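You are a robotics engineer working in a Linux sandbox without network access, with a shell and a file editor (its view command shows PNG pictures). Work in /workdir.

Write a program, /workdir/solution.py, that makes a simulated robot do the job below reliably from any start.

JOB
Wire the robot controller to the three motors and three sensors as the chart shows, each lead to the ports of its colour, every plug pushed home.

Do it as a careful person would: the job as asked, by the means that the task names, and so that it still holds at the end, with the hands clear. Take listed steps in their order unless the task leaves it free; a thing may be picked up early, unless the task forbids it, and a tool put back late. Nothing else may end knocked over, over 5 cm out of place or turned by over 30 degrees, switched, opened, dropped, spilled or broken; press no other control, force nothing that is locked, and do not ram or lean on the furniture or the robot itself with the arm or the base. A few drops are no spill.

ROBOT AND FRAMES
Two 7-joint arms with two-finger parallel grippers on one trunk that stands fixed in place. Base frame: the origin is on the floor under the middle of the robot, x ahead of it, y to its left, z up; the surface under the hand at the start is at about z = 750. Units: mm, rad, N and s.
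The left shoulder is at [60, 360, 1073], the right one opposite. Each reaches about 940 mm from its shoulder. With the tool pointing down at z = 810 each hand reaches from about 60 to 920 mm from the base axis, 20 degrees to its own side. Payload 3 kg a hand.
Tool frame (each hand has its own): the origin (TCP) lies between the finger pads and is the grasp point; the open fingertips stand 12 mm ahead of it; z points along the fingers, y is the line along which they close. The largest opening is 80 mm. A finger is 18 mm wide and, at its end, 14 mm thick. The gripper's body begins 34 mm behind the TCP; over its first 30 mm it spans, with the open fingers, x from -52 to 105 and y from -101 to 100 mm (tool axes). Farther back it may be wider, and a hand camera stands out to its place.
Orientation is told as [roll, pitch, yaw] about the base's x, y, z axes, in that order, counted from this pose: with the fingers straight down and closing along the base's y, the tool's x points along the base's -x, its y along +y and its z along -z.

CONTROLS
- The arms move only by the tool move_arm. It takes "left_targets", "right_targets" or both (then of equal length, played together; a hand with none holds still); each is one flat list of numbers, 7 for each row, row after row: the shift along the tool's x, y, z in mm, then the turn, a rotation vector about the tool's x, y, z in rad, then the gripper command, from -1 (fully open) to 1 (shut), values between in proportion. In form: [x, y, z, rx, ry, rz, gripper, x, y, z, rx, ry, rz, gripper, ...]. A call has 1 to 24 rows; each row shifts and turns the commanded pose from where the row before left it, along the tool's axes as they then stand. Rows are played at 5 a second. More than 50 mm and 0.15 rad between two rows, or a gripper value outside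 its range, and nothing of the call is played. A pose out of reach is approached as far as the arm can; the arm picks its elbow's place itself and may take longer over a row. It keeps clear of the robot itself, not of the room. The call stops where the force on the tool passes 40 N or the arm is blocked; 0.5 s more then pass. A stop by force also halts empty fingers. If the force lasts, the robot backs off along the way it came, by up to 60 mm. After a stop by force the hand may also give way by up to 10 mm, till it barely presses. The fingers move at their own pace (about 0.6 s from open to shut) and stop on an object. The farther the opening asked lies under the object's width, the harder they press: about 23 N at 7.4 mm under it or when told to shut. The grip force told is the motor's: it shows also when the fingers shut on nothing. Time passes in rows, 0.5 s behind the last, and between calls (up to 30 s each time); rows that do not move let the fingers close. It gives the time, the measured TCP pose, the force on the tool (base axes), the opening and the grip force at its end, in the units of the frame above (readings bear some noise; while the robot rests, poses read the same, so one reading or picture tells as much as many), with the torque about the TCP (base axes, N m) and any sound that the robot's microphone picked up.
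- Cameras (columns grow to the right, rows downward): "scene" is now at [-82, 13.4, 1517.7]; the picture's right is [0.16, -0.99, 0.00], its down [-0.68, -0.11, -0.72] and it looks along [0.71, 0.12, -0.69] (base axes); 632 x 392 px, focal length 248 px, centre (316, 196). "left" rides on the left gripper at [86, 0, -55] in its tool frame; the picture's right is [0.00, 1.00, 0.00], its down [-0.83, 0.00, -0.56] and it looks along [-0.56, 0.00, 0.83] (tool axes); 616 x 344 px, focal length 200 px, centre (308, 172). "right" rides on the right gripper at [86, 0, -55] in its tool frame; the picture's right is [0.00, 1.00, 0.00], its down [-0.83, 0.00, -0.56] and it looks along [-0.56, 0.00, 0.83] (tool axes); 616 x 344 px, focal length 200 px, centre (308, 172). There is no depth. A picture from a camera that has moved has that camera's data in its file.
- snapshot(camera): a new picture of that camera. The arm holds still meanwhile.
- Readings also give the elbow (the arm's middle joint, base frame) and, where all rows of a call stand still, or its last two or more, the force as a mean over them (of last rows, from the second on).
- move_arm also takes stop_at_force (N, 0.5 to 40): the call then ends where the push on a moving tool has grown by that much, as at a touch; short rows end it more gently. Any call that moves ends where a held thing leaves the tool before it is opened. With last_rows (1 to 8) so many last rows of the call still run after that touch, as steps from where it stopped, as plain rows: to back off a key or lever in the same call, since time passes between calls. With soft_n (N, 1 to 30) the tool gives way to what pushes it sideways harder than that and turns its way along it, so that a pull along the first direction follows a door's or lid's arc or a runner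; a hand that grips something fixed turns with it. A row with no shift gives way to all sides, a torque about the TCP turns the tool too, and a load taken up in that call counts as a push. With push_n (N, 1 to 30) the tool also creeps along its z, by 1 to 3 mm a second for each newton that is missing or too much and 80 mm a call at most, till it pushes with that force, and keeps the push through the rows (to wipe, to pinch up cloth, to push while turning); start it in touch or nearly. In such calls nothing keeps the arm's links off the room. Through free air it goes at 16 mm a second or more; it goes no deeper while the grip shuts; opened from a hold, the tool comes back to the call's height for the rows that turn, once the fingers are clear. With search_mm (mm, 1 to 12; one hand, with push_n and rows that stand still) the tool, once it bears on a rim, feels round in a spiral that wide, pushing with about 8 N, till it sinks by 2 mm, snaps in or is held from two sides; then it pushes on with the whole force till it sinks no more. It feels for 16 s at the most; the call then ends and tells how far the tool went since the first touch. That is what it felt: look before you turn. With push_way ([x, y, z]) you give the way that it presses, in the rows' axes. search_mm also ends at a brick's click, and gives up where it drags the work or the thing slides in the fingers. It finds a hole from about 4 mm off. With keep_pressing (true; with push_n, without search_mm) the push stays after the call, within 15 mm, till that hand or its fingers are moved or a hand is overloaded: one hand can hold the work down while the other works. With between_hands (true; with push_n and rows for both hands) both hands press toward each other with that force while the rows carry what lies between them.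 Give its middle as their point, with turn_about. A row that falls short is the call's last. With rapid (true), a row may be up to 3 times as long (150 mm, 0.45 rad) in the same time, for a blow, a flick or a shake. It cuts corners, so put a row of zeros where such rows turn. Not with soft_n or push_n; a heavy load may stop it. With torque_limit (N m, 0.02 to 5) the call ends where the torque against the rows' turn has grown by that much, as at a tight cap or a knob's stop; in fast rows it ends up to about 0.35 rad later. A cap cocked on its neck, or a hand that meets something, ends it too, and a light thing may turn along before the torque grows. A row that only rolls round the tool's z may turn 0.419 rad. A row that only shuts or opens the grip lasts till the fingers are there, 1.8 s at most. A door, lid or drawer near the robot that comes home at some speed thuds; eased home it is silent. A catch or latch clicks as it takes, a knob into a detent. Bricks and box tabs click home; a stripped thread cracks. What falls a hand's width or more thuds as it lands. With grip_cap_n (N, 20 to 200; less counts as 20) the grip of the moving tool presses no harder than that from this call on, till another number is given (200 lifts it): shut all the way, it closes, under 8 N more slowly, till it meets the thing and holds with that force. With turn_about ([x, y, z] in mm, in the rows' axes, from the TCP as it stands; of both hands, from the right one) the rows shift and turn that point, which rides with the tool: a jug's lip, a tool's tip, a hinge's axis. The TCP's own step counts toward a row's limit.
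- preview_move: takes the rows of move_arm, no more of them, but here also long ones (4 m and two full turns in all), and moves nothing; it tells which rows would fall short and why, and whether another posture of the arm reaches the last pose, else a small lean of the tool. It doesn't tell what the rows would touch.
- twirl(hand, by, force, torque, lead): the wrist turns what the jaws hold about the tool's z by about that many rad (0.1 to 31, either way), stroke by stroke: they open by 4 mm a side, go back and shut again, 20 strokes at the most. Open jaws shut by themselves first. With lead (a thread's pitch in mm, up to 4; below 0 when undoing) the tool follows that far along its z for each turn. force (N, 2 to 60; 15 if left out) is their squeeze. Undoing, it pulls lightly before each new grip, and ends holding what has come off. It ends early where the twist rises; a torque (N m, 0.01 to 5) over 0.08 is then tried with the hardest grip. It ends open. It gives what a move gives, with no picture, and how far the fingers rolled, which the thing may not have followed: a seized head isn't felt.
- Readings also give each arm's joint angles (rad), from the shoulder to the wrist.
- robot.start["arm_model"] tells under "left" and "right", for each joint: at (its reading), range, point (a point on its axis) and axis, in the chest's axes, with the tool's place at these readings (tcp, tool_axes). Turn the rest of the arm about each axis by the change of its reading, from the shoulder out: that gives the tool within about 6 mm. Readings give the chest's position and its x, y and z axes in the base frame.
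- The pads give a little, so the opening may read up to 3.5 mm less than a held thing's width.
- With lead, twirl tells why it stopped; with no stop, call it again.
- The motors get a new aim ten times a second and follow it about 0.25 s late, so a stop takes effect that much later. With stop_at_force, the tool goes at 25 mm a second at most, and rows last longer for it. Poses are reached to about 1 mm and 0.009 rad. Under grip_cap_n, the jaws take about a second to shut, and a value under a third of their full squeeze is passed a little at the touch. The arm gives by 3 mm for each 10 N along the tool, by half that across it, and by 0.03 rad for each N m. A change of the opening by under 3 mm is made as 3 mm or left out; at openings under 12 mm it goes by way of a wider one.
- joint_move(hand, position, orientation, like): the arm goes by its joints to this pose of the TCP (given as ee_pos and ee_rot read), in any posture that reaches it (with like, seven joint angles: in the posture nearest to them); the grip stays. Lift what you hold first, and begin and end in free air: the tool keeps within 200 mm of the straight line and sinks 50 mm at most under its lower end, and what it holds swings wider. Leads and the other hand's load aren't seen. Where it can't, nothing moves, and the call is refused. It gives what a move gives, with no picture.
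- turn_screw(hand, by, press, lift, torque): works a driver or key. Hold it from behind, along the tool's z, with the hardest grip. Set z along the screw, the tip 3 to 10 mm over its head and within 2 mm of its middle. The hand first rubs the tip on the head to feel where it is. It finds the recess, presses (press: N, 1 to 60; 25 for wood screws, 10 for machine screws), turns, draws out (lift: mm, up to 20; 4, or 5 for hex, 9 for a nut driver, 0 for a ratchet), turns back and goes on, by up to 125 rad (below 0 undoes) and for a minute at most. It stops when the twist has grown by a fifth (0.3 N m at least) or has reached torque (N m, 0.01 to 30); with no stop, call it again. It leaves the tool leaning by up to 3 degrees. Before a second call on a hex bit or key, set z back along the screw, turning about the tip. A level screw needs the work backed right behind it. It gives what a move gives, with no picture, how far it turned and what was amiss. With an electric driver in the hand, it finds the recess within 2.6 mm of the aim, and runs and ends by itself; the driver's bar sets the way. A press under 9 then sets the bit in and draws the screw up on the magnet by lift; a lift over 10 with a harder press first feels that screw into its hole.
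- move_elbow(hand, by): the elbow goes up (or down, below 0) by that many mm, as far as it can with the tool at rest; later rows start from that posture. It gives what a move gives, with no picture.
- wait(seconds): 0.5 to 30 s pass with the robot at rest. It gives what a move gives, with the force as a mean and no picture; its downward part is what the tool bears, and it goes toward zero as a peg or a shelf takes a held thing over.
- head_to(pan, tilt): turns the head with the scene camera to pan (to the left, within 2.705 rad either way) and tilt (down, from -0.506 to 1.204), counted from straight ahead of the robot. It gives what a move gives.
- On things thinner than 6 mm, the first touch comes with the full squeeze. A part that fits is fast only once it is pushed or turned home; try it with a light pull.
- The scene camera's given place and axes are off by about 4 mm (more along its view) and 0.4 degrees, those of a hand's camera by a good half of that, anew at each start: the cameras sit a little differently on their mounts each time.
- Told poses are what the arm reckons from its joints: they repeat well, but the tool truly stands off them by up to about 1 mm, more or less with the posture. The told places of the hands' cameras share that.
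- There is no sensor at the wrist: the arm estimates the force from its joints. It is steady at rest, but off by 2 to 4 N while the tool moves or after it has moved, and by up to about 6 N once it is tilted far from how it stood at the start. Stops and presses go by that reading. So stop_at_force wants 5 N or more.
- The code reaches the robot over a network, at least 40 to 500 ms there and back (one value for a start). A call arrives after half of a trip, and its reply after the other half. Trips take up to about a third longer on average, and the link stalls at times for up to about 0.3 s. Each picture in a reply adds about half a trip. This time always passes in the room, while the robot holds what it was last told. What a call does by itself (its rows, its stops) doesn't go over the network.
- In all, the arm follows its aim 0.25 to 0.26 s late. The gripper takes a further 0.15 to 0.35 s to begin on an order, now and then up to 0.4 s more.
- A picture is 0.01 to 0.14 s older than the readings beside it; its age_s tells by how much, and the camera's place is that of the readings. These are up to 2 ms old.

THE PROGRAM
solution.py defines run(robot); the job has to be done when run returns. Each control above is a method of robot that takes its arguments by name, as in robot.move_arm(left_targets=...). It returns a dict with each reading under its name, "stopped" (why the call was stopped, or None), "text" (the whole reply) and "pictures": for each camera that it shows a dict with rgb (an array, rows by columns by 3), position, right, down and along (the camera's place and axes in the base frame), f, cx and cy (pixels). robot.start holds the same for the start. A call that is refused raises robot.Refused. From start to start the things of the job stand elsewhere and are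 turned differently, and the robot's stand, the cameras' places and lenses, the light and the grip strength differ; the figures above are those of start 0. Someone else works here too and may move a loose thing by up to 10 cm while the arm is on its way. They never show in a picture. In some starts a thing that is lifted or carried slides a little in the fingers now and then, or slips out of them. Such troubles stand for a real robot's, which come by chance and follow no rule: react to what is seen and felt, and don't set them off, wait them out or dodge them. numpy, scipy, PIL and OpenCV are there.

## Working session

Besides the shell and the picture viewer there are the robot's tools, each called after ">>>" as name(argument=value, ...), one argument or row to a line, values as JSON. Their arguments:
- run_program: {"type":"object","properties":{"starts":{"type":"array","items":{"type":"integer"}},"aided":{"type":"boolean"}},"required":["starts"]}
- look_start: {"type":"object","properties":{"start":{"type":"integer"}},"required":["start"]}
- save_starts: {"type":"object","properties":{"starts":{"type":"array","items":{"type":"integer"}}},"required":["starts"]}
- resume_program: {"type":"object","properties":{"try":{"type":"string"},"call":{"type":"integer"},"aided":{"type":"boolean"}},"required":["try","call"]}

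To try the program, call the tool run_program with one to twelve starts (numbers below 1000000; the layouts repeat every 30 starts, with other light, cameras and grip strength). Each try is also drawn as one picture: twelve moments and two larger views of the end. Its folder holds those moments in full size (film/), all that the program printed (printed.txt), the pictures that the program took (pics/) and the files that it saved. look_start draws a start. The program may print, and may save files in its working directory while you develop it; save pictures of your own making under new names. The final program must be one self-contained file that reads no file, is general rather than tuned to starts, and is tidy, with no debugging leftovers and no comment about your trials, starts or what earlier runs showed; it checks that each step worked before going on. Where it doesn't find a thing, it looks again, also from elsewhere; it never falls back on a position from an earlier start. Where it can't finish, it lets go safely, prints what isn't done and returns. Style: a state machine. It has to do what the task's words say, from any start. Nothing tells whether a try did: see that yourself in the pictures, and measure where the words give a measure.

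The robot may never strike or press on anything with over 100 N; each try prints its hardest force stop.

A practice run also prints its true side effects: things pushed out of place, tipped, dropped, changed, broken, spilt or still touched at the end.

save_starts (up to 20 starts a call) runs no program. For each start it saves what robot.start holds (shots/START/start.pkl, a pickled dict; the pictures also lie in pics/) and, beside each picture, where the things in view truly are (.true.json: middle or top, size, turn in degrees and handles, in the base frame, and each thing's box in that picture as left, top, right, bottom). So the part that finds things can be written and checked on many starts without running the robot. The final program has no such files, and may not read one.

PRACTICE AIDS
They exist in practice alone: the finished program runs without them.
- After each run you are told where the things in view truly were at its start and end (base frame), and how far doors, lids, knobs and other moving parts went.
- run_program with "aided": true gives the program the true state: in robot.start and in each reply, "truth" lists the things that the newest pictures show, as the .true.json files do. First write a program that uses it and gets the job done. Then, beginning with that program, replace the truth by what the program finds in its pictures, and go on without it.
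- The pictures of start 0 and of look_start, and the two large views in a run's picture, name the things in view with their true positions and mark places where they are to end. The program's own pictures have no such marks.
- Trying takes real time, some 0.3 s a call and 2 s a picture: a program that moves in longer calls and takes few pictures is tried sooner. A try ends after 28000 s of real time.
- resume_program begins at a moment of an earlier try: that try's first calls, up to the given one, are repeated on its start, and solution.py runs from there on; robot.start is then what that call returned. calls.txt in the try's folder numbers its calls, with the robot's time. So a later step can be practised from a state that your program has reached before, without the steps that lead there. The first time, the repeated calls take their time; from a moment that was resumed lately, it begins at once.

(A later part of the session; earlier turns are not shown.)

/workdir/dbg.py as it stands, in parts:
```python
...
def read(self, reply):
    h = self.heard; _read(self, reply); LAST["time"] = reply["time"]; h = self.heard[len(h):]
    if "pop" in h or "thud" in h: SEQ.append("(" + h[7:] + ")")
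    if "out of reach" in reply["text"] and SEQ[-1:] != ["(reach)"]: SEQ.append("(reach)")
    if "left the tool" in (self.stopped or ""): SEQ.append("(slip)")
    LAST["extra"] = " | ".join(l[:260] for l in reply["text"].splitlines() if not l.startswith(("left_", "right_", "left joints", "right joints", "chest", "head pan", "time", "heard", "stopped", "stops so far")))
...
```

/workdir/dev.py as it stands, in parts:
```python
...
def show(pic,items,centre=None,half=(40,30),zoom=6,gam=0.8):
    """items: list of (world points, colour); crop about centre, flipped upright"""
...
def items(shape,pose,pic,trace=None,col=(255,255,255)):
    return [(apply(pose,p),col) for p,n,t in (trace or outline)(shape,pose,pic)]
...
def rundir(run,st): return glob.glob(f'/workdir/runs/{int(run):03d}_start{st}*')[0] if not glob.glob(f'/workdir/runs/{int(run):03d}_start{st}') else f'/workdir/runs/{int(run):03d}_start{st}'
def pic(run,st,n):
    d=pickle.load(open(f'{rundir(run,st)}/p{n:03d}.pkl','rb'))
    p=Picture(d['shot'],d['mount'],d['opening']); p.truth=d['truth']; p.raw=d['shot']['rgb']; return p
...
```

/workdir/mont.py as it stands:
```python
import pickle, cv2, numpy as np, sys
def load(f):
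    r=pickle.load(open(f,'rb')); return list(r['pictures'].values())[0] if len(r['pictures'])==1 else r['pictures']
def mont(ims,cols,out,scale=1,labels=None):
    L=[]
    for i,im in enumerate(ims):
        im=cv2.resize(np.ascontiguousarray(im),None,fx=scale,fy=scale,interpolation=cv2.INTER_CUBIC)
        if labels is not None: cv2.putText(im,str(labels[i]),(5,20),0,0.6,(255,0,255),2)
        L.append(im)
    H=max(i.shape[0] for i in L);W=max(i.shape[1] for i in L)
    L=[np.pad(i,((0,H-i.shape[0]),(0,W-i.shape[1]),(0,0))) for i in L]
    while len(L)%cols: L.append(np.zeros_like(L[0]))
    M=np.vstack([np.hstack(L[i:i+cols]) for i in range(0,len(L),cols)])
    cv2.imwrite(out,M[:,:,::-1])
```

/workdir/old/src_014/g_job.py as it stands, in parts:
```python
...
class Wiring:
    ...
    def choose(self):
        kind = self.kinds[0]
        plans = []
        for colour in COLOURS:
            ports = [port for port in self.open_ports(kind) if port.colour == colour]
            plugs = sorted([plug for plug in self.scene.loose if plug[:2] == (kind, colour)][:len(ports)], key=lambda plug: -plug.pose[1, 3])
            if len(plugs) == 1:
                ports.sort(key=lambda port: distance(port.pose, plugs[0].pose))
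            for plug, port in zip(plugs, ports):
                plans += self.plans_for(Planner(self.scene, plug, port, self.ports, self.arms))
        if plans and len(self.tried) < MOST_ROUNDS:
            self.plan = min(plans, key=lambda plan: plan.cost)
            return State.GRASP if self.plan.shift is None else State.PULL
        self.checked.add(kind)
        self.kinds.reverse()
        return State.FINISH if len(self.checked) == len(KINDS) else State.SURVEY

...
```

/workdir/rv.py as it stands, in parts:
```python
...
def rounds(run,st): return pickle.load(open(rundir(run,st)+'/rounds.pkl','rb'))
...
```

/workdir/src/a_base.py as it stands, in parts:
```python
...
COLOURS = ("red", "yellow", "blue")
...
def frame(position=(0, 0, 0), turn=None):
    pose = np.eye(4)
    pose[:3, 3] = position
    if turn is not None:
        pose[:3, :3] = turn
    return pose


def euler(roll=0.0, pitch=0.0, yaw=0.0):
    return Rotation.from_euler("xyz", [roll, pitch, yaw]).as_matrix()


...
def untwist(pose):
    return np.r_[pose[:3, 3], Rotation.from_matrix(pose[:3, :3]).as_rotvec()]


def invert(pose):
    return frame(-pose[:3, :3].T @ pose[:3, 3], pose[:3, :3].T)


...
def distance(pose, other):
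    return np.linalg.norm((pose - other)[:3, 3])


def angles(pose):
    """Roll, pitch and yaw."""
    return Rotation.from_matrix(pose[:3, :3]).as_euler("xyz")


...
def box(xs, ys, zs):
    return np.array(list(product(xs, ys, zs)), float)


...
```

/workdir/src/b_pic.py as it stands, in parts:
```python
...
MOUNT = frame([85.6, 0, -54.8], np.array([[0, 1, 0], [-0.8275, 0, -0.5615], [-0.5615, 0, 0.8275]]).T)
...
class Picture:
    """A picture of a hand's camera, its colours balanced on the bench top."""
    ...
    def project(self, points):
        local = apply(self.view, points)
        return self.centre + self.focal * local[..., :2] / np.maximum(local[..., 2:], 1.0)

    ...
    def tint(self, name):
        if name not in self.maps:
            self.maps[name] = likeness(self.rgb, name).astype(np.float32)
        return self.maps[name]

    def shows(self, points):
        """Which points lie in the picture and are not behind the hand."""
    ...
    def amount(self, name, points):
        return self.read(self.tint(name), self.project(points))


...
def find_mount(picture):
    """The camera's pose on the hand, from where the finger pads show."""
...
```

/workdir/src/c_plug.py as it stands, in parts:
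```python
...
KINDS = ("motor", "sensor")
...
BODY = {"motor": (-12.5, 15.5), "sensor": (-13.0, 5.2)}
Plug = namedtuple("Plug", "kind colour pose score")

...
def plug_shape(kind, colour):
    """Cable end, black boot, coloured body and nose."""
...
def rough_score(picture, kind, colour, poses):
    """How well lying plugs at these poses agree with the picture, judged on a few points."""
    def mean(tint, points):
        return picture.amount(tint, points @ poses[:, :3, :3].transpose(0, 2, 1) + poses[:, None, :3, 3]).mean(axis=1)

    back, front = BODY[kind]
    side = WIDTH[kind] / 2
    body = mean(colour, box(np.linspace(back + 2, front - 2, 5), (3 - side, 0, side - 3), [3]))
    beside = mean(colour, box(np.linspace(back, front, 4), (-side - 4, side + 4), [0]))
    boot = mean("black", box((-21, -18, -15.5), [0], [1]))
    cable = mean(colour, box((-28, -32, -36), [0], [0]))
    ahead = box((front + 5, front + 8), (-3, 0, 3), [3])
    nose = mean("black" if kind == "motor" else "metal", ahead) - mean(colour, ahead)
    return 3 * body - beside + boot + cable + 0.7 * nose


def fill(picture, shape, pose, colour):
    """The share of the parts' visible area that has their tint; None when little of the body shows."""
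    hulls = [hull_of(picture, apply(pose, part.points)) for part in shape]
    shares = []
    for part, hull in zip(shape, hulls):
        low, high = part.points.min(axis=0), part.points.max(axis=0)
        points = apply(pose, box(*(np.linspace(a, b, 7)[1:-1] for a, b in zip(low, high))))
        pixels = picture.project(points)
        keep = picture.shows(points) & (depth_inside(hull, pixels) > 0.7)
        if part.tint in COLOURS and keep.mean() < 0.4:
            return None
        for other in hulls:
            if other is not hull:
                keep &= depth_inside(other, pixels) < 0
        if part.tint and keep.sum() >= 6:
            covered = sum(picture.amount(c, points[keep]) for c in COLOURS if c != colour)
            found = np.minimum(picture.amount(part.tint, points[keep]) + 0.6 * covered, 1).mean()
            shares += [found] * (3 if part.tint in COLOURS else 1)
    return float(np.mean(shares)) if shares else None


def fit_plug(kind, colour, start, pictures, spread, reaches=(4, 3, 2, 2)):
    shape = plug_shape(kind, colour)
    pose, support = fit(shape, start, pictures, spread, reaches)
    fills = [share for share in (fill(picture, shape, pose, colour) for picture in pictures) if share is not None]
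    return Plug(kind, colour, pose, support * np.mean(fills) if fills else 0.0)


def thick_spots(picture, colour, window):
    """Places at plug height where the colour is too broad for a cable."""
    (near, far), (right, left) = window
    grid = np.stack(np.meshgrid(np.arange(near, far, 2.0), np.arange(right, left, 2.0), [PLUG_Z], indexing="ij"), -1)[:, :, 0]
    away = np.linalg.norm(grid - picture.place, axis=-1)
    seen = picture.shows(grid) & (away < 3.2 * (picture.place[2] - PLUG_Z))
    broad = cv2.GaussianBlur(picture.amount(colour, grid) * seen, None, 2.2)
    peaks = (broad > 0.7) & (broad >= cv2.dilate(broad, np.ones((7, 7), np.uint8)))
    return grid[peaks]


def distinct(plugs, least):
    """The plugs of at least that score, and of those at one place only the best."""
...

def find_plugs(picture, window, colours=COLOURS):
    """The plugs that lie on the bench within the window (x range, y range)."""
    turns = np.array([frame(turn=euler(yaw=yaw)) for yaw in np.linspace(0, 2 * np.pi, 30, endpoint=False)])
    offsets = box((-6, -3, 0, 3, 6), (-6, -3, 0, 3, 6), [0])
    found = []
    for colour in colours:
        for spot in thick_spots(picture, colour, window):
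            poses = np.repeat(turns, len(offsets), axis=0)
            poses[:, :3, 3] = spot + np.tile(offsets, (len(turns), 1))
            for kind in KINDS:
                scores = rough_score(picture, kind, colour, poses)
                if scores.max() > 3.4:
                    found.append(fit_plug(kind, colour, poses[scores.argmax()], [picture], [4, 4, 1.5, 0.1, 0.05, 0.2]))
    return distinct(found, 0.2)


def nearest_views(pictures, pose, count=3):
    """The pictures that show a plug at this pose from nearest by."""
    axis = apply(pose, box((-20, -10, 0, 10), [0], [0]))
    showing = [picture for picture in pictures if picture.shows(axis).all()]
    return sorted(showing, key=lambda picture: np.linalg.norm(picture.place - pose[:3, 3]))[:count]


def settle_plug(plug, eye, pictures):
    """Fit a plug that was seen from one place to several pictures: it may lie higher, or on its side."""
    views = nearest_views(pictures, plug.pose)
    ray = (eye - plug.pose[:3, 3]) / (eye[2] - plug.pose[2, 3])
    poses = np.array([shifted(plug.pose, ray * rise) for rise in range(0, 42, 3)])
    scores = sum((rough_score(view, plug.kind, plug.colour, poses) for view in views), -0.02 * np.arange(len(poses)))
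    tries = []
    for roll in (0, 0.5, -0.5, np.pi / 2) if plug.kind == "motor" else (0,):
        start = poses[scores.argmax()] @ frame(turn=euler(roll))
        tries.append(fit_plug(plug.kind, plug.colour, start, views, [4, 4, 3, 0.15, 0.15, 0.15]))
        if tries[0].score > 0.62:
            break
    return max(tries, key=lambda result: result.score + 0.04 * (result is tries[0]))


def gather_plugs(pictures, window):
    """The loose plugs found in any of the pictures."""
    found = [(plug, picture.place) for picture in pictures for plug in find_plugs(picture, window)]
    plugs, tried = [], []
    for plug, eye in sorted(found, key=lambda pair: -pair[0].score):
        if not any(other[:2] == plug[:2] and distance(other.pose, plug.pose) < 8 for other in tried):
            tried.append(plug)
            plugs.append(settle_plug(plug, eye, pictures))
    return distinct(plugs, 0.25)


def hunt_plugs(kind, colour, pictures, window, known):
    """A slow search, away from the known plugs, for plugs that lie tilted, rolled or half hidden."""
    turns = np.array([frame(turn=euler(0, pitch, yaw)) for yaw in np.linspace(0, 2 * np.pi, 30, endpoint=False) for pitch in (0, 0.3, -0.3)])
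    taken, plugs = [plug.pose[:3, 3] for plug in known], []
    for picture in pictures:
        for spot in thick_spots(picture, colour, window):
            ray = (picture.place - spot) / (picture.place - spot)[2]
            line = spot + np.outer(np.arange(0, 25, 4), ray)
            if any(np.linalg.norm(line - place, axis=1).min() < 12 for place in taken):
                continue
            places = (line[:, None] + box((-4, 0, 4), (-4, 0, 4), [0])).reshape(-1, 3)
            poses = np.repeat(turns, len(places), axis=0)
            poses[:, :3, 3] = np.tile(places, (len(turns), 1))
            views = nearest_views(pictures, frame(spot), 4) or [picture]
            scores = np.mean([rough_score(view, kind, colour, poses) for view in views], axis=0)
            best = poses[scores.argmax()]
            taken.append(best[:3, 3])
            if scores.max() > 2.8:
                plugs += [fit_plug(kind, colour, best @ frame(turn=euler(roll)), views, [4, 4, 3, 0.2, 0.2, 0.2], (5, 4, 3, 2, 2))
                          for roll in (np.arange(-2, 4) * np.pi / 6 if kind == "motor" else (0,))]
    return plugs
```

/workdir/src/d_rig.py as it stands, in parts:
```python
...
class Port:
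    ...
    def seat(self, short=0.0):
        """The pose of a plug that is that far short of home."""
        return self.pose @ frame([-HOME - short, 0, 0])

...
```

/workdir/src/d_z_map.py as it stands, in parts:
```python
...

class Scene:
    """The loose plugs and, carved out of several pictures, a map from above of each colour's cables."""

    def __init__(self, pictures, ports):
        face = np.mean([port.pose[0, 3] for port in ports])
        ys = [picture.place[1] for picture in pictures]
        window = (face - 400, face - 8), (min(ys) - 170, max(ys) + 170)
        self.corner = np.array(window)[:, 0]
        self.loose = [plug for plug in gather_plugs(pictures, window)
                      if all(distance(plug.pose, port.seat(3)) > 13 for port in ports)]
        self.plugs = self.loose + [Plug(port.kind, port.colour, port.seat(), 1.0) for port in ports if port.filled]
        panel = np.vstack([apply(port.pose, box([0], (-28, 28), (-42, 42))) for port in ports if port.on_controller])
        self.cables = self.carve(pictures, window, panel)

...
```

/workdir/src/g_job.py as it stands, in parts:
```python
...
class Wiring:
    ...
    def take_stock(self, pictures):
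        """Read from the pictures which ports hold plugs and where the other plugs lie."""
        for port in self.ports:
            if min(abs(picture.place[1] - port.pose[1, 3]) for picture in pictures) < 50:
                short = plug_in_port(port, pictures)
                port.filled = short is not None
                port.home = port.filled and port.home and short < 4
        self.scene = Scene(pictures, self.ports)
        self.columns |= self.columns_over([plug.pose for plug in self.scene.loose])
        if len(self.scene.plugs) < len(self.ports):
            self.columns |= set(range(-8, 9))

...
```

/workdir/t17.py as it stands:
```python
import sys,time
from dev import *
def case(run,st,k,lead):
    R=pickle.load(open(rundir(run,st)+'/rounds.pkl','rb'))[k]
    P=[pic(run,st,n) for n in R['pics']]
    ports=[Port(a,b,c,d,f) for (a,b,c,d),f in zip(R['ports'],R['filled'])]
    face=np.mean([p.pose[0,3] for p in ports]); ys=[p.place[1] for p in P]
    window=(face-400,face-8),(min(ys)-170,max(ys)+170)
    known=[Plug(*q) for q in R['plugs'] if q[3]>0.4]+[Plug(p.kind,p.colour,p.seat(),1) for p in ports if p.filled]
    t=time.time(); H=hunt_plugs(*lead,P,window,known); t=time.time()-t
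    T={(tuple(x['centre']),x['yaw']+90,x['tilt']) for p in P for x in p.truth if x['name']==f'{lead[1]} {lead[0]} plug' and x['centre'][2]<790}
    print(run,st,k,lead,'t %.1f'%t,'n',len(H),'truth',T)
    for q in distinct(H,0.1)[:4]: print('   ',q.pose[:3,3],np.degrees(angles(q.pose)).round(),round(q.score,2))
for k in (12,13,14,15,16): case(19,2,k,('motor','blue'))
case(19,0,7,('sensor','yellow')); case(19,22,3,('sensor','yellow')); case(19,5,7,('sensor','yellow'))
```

```bash
cd /workdir; cat > t18.py <<'E'
import sys,time
from dev import *
ims=[];lab=[]
def case(run,st,k,lead,rolls=(0,)):
    R=pickle.load(open(rundir(run,st)+'/rounds.pkl','rb'))[k]
    P=[pic(run,st,n) for n in R['pics']]
    T={(tuple(x['centre']),x['yaw']+90,x['tilt']) for p in P for x in p.truth if x['name']==f'{lead[1]} {lead[0]} plug' and x['centre'][2]<790}
    c,yaw,tilt=sorted(T)[0]
    pose=frame(c,euler(0,np.radians(90-tilt),np.radians(yaw)))
    V=nearest_views(P,pose,4)
    F=[fit_plug(*lead,pose@frame(turn=euler(r)),V,[4,4,3,.2,.2,.2],(5,4,3,2,2)) for r in rolls]
    print(st,k,c,yaw,tilt,'rough',[round(float(rough_score(v,*lead,pose[None])[0]),1) for v in V],[(round(f.score,2),np.degrees(angles(f.pose)).round().tolist()) for f in F])
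    b=max(F,key=lambda f:f.score)
    for v in V: ims.append(show(v,items(plug_shape(*lead),b.pose,v),pose[:3,3],(30,26),6)); lab.append(f'{st}:{k}')
for k in (13,14,16): case(19,2,k,('motor','blue'),np.arange(-2,4)*np.pi/6)
case(19,0,7,('sensor','yellow')); case(19,22,3,('sensor','yellow'))
mont(ims,4,'v/a.png',1,lab)
E
python t18.py
```

```text
2 13 (670.0, 50.0, 761.0) -28.0 75 rough [3.3, 3.6, 2.4, 2.7] [(np.float64(0.22), [-55.0, 3.0, -21.0]), (np.float64(0.32), [-14.0, 14.0, -30.0]), (np.float64(0.33), [-2.0, 17.0, -28.0]), (np.float64(0.24), [39.0, 12.0, -28.0]), (np.float64(0.27), [60.0, 14.0, -31.0]), (np.float64(0.24), [97.0, 18.0, -29.0])]
2 14 (670.0, 52.0, 761.0) -41.0 75 rough [2.4, 2.2, 2.2, 1.8] [(np.float64(0.2), [-70.0, 4.0, -32.0]), (np.float64(0.22), [-12.0, 14.0, -40.0]), (np.float64(0.21), [7.0, 11.0, -38.0]), (np.float64(0.2), [23.0, 9.0, -32.0]), (np.float64(0.18), [65.0, 8.0, -40.0]), (np.float64(0.23), [108.0, 8.0, -36.0])]
2 16 (674.0, 1.0, 761.0) 0.0 74 rough [2.1, 2.5, 3.0, 2.3] [(np.float64(0.28), [-69.0, 18.0, -0.0]), (np.float64(0.31), [-3.0, 17.0, -0.0]), (np.float64(0.31), [-0.0, 17.0, -1.0]), (np.float64(0.3), [3.0, 17.0, -1.0]), (np.float64(0.26), [87.0, 20.0, -3.0]), (np.float64(0.28), [90.0, 20.0, -3.0])]
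0 7 (700.0, 11.0, 757.0) 21.0 90 rough [5.2, 4.9, 4.8, 4.7] [(np.float64(0.47), [-6.0, -0.0, 20.0])]
22 3 (672.0, -207.0, 757.0) 153.0 90 rough [0.9, 0.8, 1.1, 1.0] [(np.float64(0.21), [2.0, -21.0, 155.0])]
```

View /workdir/v/a.png

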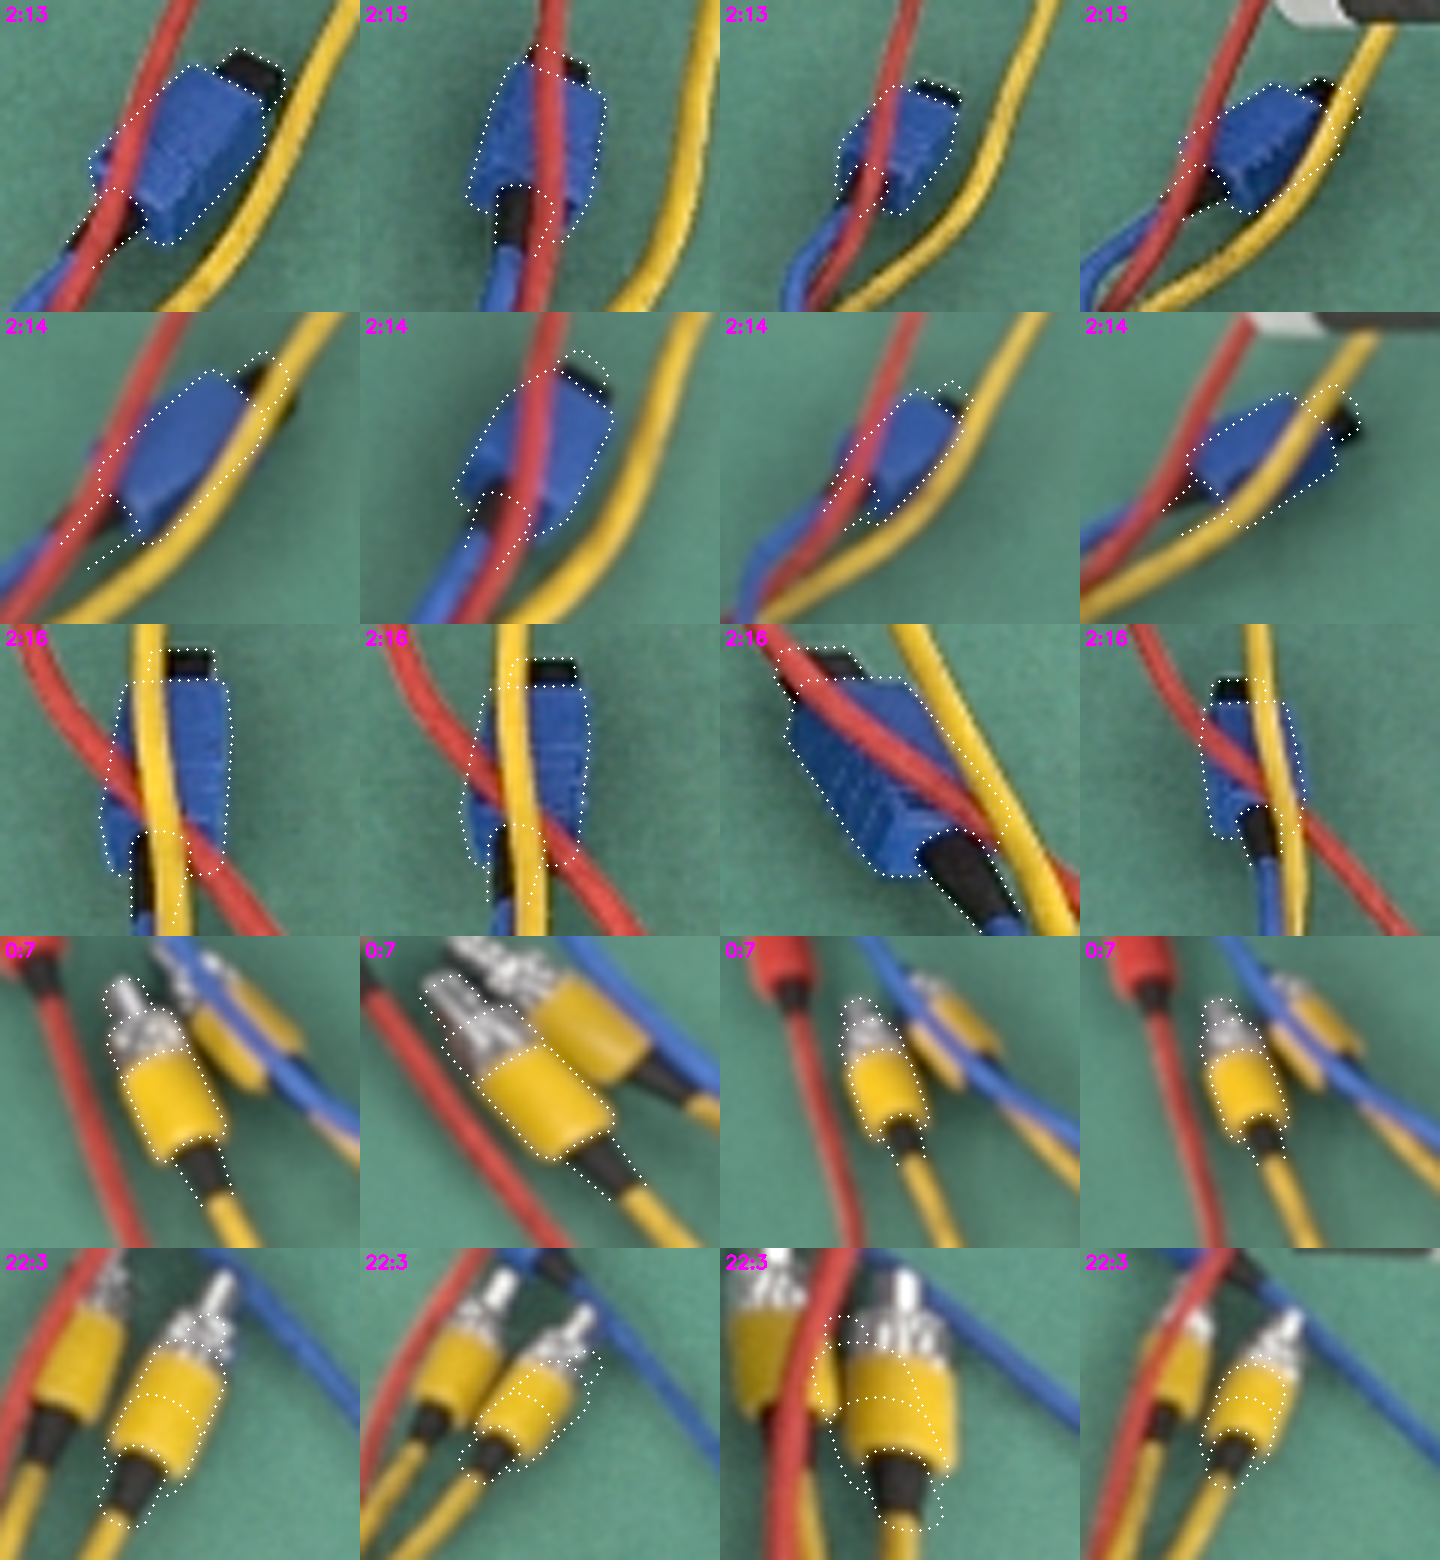

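```bash
cd /workdir; cat > bench_det.py <<'E'
import sys,time,os
os.environ['OMP_NUM_THREADS']='1'; os.environ['OPENBLAS_NUM_THREADS']='1'
from dev import *
cv2.setNumThreads(1)
from multiprocessing import Pool
def one(a):
    run,st,k=a
    R=pickle.load(open(rundir(run,st)+'/rounds.pkl','rb'))[k]
    P=[pic(run,st,n) for n in R['pics']]
    ports=[Port(a,b,c,d,f) for (a,b,c,d),f in zip(R['ports'],R['filled'])]
    T={}
    for p in P:
        for x in p.truth:
            if x['name'].endswith('plug') and all(np.linalg.norm(np.array(x['centre'])-q.seat()[:3,3])>8 for q in ports):
                key=next((k_ for k_ in T if k_[0]==x['name'] and np.linalg.norm(np.array(k_[1])-x['centre'])<5),(x['name'],tuple(x['centre'])))
                T[key]=x
    t=time.time(); Scene.carve=lambda *a:None; S=Scene(P,ports); t=time.time()-t
    out=[];used=set()
    for x in T.values():
        c=np.array(x['centre']); m=[(np.linalg.norm(q.pose[:3,3]-c),i) for i,q in enumerate(S.loose) if f'{q.colour} {q.kind} plug'==x['name']]
        if m and min(m)[0]<10:
            q=S.loose[min(m)[1]]; used.add(min(m)[1]); dy=(np.degrees(angles(q.pose)[2])-x['yaw']-90+90)%180-90
            out.append(('ok',run,st,k,x['name'],q.score,min(m)[0],dy,np.degrees(angles(q.pose)[0]) if q.kind=='motor' else 0,np.degrees(angles(q.pose)[2])))
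        else: out.append(('miss',run,st,k,x['name'],x['centre']))
    full=len(T)+sum(R['filled'])>=12
    for i,q in enumerate(S.loose):
        if i not in used and full: out.append(('ghost',run,st,k,q.colour+q.kind,q.score,q.pose[:3,3].round()))
    return out,t
if __name__=='__main__':
    cases=[]
    for run in (18,19):
        for d in sorted(glob.glob(f'runs/{run:03d}_start*')):
            st=int(d.split('start')[1]); n=len(pickle.load(open(d+'/rounds.pkl','rb')))
            cases+=[(run,st,k) for k in range(n) if k>=6 and (k+st)%3==0 and k<22 and k<n-1 or (run,st)==(19,2) and k>11]
    with Pool(2) as pool: res=pool.map(one,cases)
    O=[o for r,t in res for o in r]; ok=[o for o in O if o[0]=='ok']
    print(len(cases),'cases; time',np.mean([t for r,t in res]).round(2),'found',len(ok),'score pct',np.percentile([o[5] for o in ok],[0,2,10,50,90]).round(2),'err',np.percentile([o[6] for o in ok],[50,90,98,100]).round(1),'yaw',np.percentile([abs(o[7]) for o in ok],[50,90,98,100]).round(1))
    for o in O:
        if o[0]!='ok' or o[6]>4.5 or abs(o[7])>8 or abs(o[8])>25 or abs(o[9])>110: print(*[round(float(x),2) if isinstance(x,(float,np.floating)) else x for x in o])
E
time python bench_det.py
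```

```text
93 cases; time 2.76 found 245 score pct [0.27 0.33 0.44 0.61 0.74] err [1.7 2.7 3.3 4.6] yaw [0.6 1.8 3.3 6.9]
ok 18 28 11 red motor plug 0.47 4.59 -0.06 2.48 -11.06
ok 19 2 12 blue motor plug 0.31 2.46 0.62 5.05 140.62
miss 19 2 14 blue motor plug [670.0, 52.0, 761.0]
miss 19 2 15 blue motor plug [669.0, 30.0, 761.0]
miss 19 2 16 blue motor plug [674.0, 1.0, 761.0]
ok 19 22 20 yellow sensor plug 0.59 0.92 -1.36 0 -146.36
miss 19 28 8 yellow sensor plug [645.0, -212.0, 757.0]
real	2m18.490s
user	4m12.958s
sys	0m13.184s
```

```bash
cd /workdir; python - <<'E'
p='src/c_plug.py'; s=open(p).read()
s=s.replace('''    """How well lying plugs at these poses agree with the picture, judged on a few points."""
    def mean(tint, points):
        return picture.amount(tint, points @ poses[:, :3, :3].transpose(0, 2, 1) + poses[:, None, :3, 3]).mean(axis=1)
''','''    """How well lying plugs at these poses agree with the picture, judged on a few points. Other leads may cover some."""
    def mean(tint, points, doubt=0.5):
        image = picture.tint(tint) + doubt * (picture.tint("lead") - picture.tint(colour))
        pixels = picture.project(points @ poses[:, :3, :3].transpose(0, 2, 1) + poses[:, None, :3, 3])
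        return picture.read(image, pixels).mean(axis=1)
''')
s=s.replace('''(-side - 4, side + 4), [0]))''','''(-side - 4, side + 4), [0]), 0)''')
s=s.replace('''ahead) - mean(colour, ahead)''','''ahead) - mean(colour, ahead, 0)''')
s=s.replace('''    """The share of the parts' visible area that has their tint; None when little of the body shows."""''',
'''    """The share of the parts' visible area that has their tint, more than made up for where other leads
    hide it, since they hide edges too. None when little of the body shows."""''')
s=s.replace('''            covered = sum(picture.amount(c, points[keep]) for c in COLOURS if c != colour)
            found = np.minimum(picture.amount(part.tint, points[keep]) + 0.6 * covered, 1).mean()
''','''            covered = picture.amount("lead", points[keep]).mean() - picture.amount(colour, points[keep]).mean()
            found = picture.amount(part.tint, points[keep]).mean() / (1 - 0.85 * min(covered, 0.5)) ** 2
''')
s=s.replace('''def thick_spots(picture, colour, window):''','''def thick_spots(picture, colour, window, least=0.7):''').replace("(broad > 0.7)","(broad > least)")
s=s.replace('''        for spot in thick_spots(picture, colour, window):
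            ray =''','''        for spot in thick_spots(picture, colour, window, 0.6):
            ray =''')
s=s.replace('''    return plugs
''','''    return distinct(plugs, 0.2)
''')
open(p,'w').write(s)
E
sed -i 's/for q in distinct(H,0.1)/for q in H/' t17.py; echo "case(19,28,8,('sensor','yellow'))" >> t17.py; python t17.py
```

```text
19 2 12 ('motor', 'blue') t 1.7 n 1 truth {((674.0, 70.0, 762.0), -40.0, 72)}
    [672.65  70.05 762.88] [ -6.  20. -40.] 0.46
19 2 13 ('motor', 'blue') t 1.6 n 1 truth {((670.0, 50.0, 761.0), -28.0, 75)}
    [668.88  50.08 760.31] [ -2.  16. -29.] 0.35
19 2 14 ('motor', 'blue') t 4.3 n 1 truth {((670.0, 52.0, 761.0), -41.0, 75)}
    [669.2   52.33 763.04] [ -8.  15. -42.] 0.28
19 2 15 ('motor', 'blue') t 3.2 n 1 truth {((669.0, 30.0, 761.0), 2.0, 77)}
    [668.44  31.21 759.89] [78. 16.  4.] 0.23
19 2 16 ('motor', 'blue') t 2.9 n 1 truth {((674.0, 1.0, 761.0), 0.0, 74)}
    [672.22   1.59 762.38] [-4. 17. -0.] 0.36
19 0 7 ('sensor', 'yellow') t 3.3 n 1 truth {((715.0, -3.0, 758.0), 36.0, 87), ((700.0, 11.0, 757.0), 21.0, 90)}
    [699.56  11.85 761.44] [ -2. -30.  13.] 0.23
19 22 3 ('sensor', 'yellow') t 1.1 n 1 truth {((672.0, -207.0, 757.0), 153.0, 90), ((682.0, -189.0, 757.0), 162.0, 90)}
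    [ 679.58 -189.85  756.95] [  0.   8. -23.] 0.27
19 5 7 ('sensor', 'yellow') t 4.0 n 1 truth {((654.0, -14.0, 757.0), 10.0, 90), ((658.0, 3.0, 759.0), 4.0, 82)}
    [655.97   2.43 759.77] [ 4. 11.  1.] 0.38
19 28 8 ('sensor', 'yellow') t 4.0 n 0 truth {((650.0, -227.0, 757.0), 17.0, 90), ((645.0, -212.0, 757.0), 12.0, 90)}
```

```bash
cd /workdir; python - <<'E'
p='src/c_plug.py'; s=open(p).read()
a=s.index("def settle_plug"); b=s.index("def gather_plugs")
s=s[:a]+'''def settle_plug(kind, colour, start, views):
    """Fit a plug to several pictures. A square one may lie rolled, though flat is likelier."""
    tries = []
    for roll in (0, 0.5, -0.5, np.pi / 2) if kind == "motor" else (0,):
        tries.append(fit_plug(kind, colour, start @ frame(turn=euler(roll)), views, [4, 4, 3, 0.15, 0.15, 0.15]))
        if tries[0].score > 0.62:
            break
    return max(tries, key=lambda result: result.score + 0.05 * (result is tries[0]))


def sight_line(picture, place, rises):
    """The points at these heights over a place that the picture shows in the same spot."""
    return place + np.outer(rises, (picture.place - place) / (picture.place - place)[2])


def gather_plugs(pictures, window):
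    """The loose plugs found in any of the pictures; the other pictures tell how high each lies."""
    found = [(plug, picture) for picture in pictures for plug in find_plugs(picture, window)]
    plugs, tried = [], []
    for plug, picture in sorted(found, key=lambda pair: -pair[0].score):
        if not any(other[:2] == plug[:2] and distance(other.pose, plug.pose) < 8 for other in tried):
            tried.append(plug)
            views = nearest_views(pictures, plug.pose)
            poses = np.array([frame(place, plug.pose[:3, :3]) for place in sight_line(picture, plug.pose[:3, 3], range(0, 42, 3))])
            scores = sum((rough_score(view, *plug[:2], poses) for view in views), -0.02 * np.arange(len(poses)))
            plugs.append(settle_plug(*plug[:2], poses[scores.argmax()], views))
    return distinct(plugs, 0.25)


def hunt_plugs(kind, colour, pictures, window, known):
    """A slow search, away from the known plugs, for plugs that lie tilted or half hidden."""
    turns = [euler(0, pitch, yaw) for yaw in HEADINGS for pitch in (0, 0.3, -0.3)]
    taken, plugs = [plug.pose[:3, 3] for plug in known], []
    for picture in pictures:
        for spot in thick_spots(picture, colour, window, 0.6):
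            line = sight_line(picture, spot, range(0, 25, 4))
            if all(np.linalg.norm(line - place, axis=1).min() > 12 for place in taken):
                poses = every_pose((line[:, None] + box((-4, 0, 4), (-4, 0, 4), [0])).reshape(-1, 3), turns)
                views = nearest_views(pictures, frame(spot), 4) or [picture]
                scores = np.mean([rough_score(view, kind, colour, poses) for view in views], axis=0)
                taken.append(poses[scores.argmax(), :3, 3])
                if scores.max() > 2.8:
                    plugs.append(settle_plug(kind, colour, poses[scores.argmax()], views))
    return plugs
'''
s=s.replace('''    turns = np.array([frame(turn=euler(yaw=yaw)) for yaw in np.linspace(0, 2 * np.pi, 30, endpoint=False)])
    offsets = box((-6, -3, 0, 3, 6), (-6, -3, 0, 3, 6), [0])
''','''    turns = [euler(yaw=yaw) for yaw in HEADINGS]
''')
s=s.replace('''            poses = np.repeat(turns, len(offsets), axis=0)
            poses[:, :3, 3] = spot + np.tile(offsets, (len(turns), 1))
            for kind''','''            poses = every_pose(spot + box((-6, -3, 0, 3, 6), (-6, -3, 0, 3, 6), [0]), turns)
            for kind''')
s=s.replace("def find_plugs(picture, window, colours=COLOURS):",'''def every_pose(places, turns):
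    poses = np.repeat([frame(turn=turn) for turn in turns], len(places), axis=0)
    poses[:, :3, 3] = np.tile(places, (len(turns), 1))
    return poses


def find_plugs(picture, window):''').replace("for colour in colours:","for colour in COLOURS:")
s=s.replace('''Plug = namedtuple(''','''HEADINGS = np.linspace(0, 2 * np.pi, 30, endpoint=False)
SURE_SCORE = 0.38
Plug = namedtuple(''')
open(p,'w').write(s)
p='src/d_z_map.py'; s=open(p).read()
old=s[s.index("        self.loose = [plug for plug in gather_plugs"):s.index("        panel = np.vstack")]
s=s.replace(old,'''        seated = [Plug(port.kind, port.colour, port.seat(), 1.0) for port in ports if port.filled]
        found = gather_plugs(pictures, window)
        sure = seated + [plug for plug in found if plug.score > SURE_SCORE and not in_port(plug, ports)]
        for lead in product(KINDS, COLOURS):
            if sum(plug[:2] == lead for plug in sure) < 2:
                found += hunt_plugs(*lead, pictures, window, sure)
        self.loose = [plug for plug in distinct(found, 0.2) if not in_port(plug, ports)]
        self.plugs = self.loose + seated
''')
s=s.replace('''class Scene:''','''def in_port(plug, ports):
    return any(distance(plug.pose, port.seat(3)) < 13 for port in ports)


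class Scene:''')
open(p,'w').write(s)
p='src/g_job.py'; s=open(p).read()
s=s.replace("if len(self.scene.plugs) < len(self.ports):","if sum(plug.score > 0.3 for plug in self.scene.plugs) < len(self.ports):")
open(p,'w').write(s)
E
time python bench_det.py
```

```text
93 cases; time 4.13 found 249 score pct [0.26 0.34 0.44 0.62 0.74] err [1.7 2.7 3.2 4.6] yaw [0.6 1.7 2.9 6.5]
ok 18 28 11 red motor plug 0.46 4.59 -0.06 2.48 -11.06
ok 19 22 20 yellow sensor plug 0.58 0.92 -1.36 0 -146.36
real	3m35.359s
user	6m12.502s
sys	0m20.322s
```

```bash
cd /workdir; cat > t19.py <<'E'
from dev import *
for st in (0,2,4,5,12,13,17,18,22,24,25,28):
    s0=pickle.load(open(f'/workdir/shots/{st}/start.pkl','rb'))
    out=[]
    for h,ns in (('right',(0,1)),('left',(2,3))):
        f=find_mount(Picture(s0['pictures'][h],MOUNT,80.0)); o=f'{h[0]} {f.support:.2f}'
        for n in ns:
            d=pickle.load(open(f'{rundir(19,st)}/p{n:03d}.pkl','rb'))
            g=find_mount(Picture(d['shot'],MOUNT,d['opening'])); e=untwist(invert(f.pose)@g.pose)
            o+=f' | {g.support:.2f} {np.linalg.norm(e[:3]):.2f}mm {np.degrees(np.linalg.norm(e[3:])):.2f}deg'
        out.append(o)
    print(st,'   ||   '.join(out))
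E
python t19.py; cat build.sh; grep -n "out of reach" runs/019_start{0,5,2}/log.txt | cut -c1-420 | head -12
```

```text
0 r 0.90 | 1.00 0.03mm 0.03deg | 0.88 0.06mm 0.04deg   ||   l 1.00 | 0.86 0.11mm 0.07deg | 0.89 0.09mm 0.07deg
2 r 0.98 | 0.88 0.09mm 0.05deg | 1.00 0.05mm 0.05deg   ||   l 0.96 | 0.94 0.05mm 0.01deg | 0.98 0.03mm 0.03deg
4 r 1.00 | 0.88 0.08mm 0.05deg | 0.87 0.10mm 0.05deg   ||   l 0.97 | 0.97 0.02mm 0.01deg | 0.97 0.06mm 0.04deg
5 r 1.00 | 1.00 0.06mm 0.05deg | 0.88 0.06mm 0.02deg   ||   l 0.88 | 0.84 0.10mm 0.05deg | 1.00 0.08mm 0.08deg
12 r 0.99 | 0.99 0.05mm 0.01deg | 1.00 0.12mm 0.06deg   ||   l 1.00 | 0.86 0.13mm 0.11deg | 1.00 0.15mm 0.05deg
13 r 0.98 | 1.00 0.18mm 0.07deg | 1.00 0.13mm 0.04deg   ||   l 1.00 | 0.98 0.08mm 0.03deg | 0.85 0.09mm 0.01deg
17 r 0.93 | 1.00 0.04mm 0.02deg | 1.00 0.09mm 0.08deg   ||   l 1.00 | 0.98 0.11mm 0.05deg | 0.87 0.07mm 0.04deg
18 r 0.99 | 1.00 0.08mm 0.02deg | 0.88 0.16mm 0.05deg   ||   l 1.00 | 1.00 0.12mm 0.00deg | 1.00 0.10mm 0.07deg
22 r 1.00 | 1.00 0.14mm 0.04deg | 1.00 0.21mm 0.09deg   ||   l 1.00 | 0.96 0.15mm 0.05deg | 0.93 0.15mm 0.05deg
24 r 0.99 | 0.96 0.08mm 0.05deg | 1.00 0.08mm 0.04deg   ||   l 1.00 | 1.00 0.08mm 0.03deg | 1.00 0.16mm 0.05deg
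25 r 1.00 | 0.98 0.05mm 0.02deg | 0.93 0.06mm 0.07deg   ||   l 0.98 | 0.93 0.05mm 0.02deg | 0.96 0.04mm 0.02deg
28 r 1.00 | 0.95 0.13mm 0.04deg | 0.99 0.04mm 0.01deg   ||   l 0.93 | 0.96 0.17mm 0.07deg | 0.85 0.15mm 0.08deg
#!/bin/bash
# build.sh [dev|final] [extra files]
cd /workdir
if [ "$1" = final ]; then cat src/*.py > solution.py; else shift; cat src/*.py dbg.py "$@" > solution.py; fi
python -m py_compile solution.py && wc -l solution.py
runs/019_start0/log.txt:461:     l 4r  -> (581.9,-54.3,924.2|r0 p8 y-0) F [ 0.9 -1.3 -1.3] w 80.0 t 576.0 q [ 2.9 -1.4 -1.6 -1.2  1.2]   left hand out of reach, approached as far as the arm can: row 2 (row 2: joint 1 at its end (1 is at the shoulder); short by 39.0 mm and 0.07 rad)
runs/019_start0/log.txt:548:     l 4r  -> (580.6,-52.3,924.4|r0 p8 y0) F [-0.7 -2.2 -0.2] w 79.4 t 697.1 q [ 2.9 -1.4 -1.6 -1.2  1.2]   left hand out of reach, approached as far as the arm can: row 2 (row 2: joint 1 at its end (1 is at the shoulder); short by 40.0 mm and 0.07 rad)
runs/019_start0/log.txt:615:     l 4r  -> (580.8,-53.9,924.2|r0 p8 y0) F [-0.6 -0.2  0.3] w 80.0 t 769.0 q [ 2.9 -1.4 -1.6 -1.3  1.2]   left hand out of reach, approached as far as the arm can: row 2 (row 2: joint 1 at its end (1 is at the shoulder); short by 39.0 mm and 0.07 rad)
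runs/019_start0/log.txt:712:     l 4r  -> (582.6,-53.5,925.3|r-0 p8 y0) F [ 0.2 -0.4  0.6] w 80.0 t 897.4 q [ 2.9 -1.4 -1.6 -1.3  1.3]   left hand out of reach, approached as far as the arm can: row 2 (row 2: joint 1 at its end (1 is at the shoulder); short by 38.0 mm and 0.07 rad)
runs/019_start5/log.txt:524:     l 4r  -> (581.4,-54.2,925.1|r0 p7 y-0) F [ 0.2 -0.4 -1.4] w 80.0 t 594.4 q [ 2.9 -1.4 -1.6 -1.3  1.3]   left hand out of reach, approached as far as the arm can: row 2 (row 2: joint 1 at its end (1 is at the shoulder); short by 37.0 mm and 0.052 rad)
runs/019_start5/log.txt:593:     l 4r  -> (580.9,-55.2,924.5|r-0 p7 y0) F [-0.9 -0.6 -0.5] w 80.0 t 662.6 q [ 2.9 -1.4 -1.6 -1.3  1.3]   left hand out of reach, approached as far as the arm can: row 2 (row 2: joint 1 at its end (1 is at the shoulder); short by 37.0 mm and 0.052 rad)
runs/019_start5/log.txt:691:     l 4r  -> (580.5,-56.0,924.9|r-0 p7 y-0) F [ 0.5  0.7 -1.5] w 79.8 t 778.9 q [ 2.9 -1.4 -1.6 -1.3  1.2]   left hand out of reach, approached as far as the arm can: row 2 (row 2: joint 1 at its end (1 is at the shoulder); short by 37.0 mm and 0.052 rad)
runs/019_start2/log.txt:1125:     l 5r  -> (678.2,-32.5,924.9|r-0 p-9 y0) F [-0.8  1.1 -0.1] w 79.8 t 1407.8 q [ 2.9 -1.5 -1.5 -1.6  1.2]   left hand out of reach, approached as far as the arm can: row 2 (row 2: joint 1 at its end (1 is at the shoulder); short by 14.0 mm and 0.052 rad)
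```

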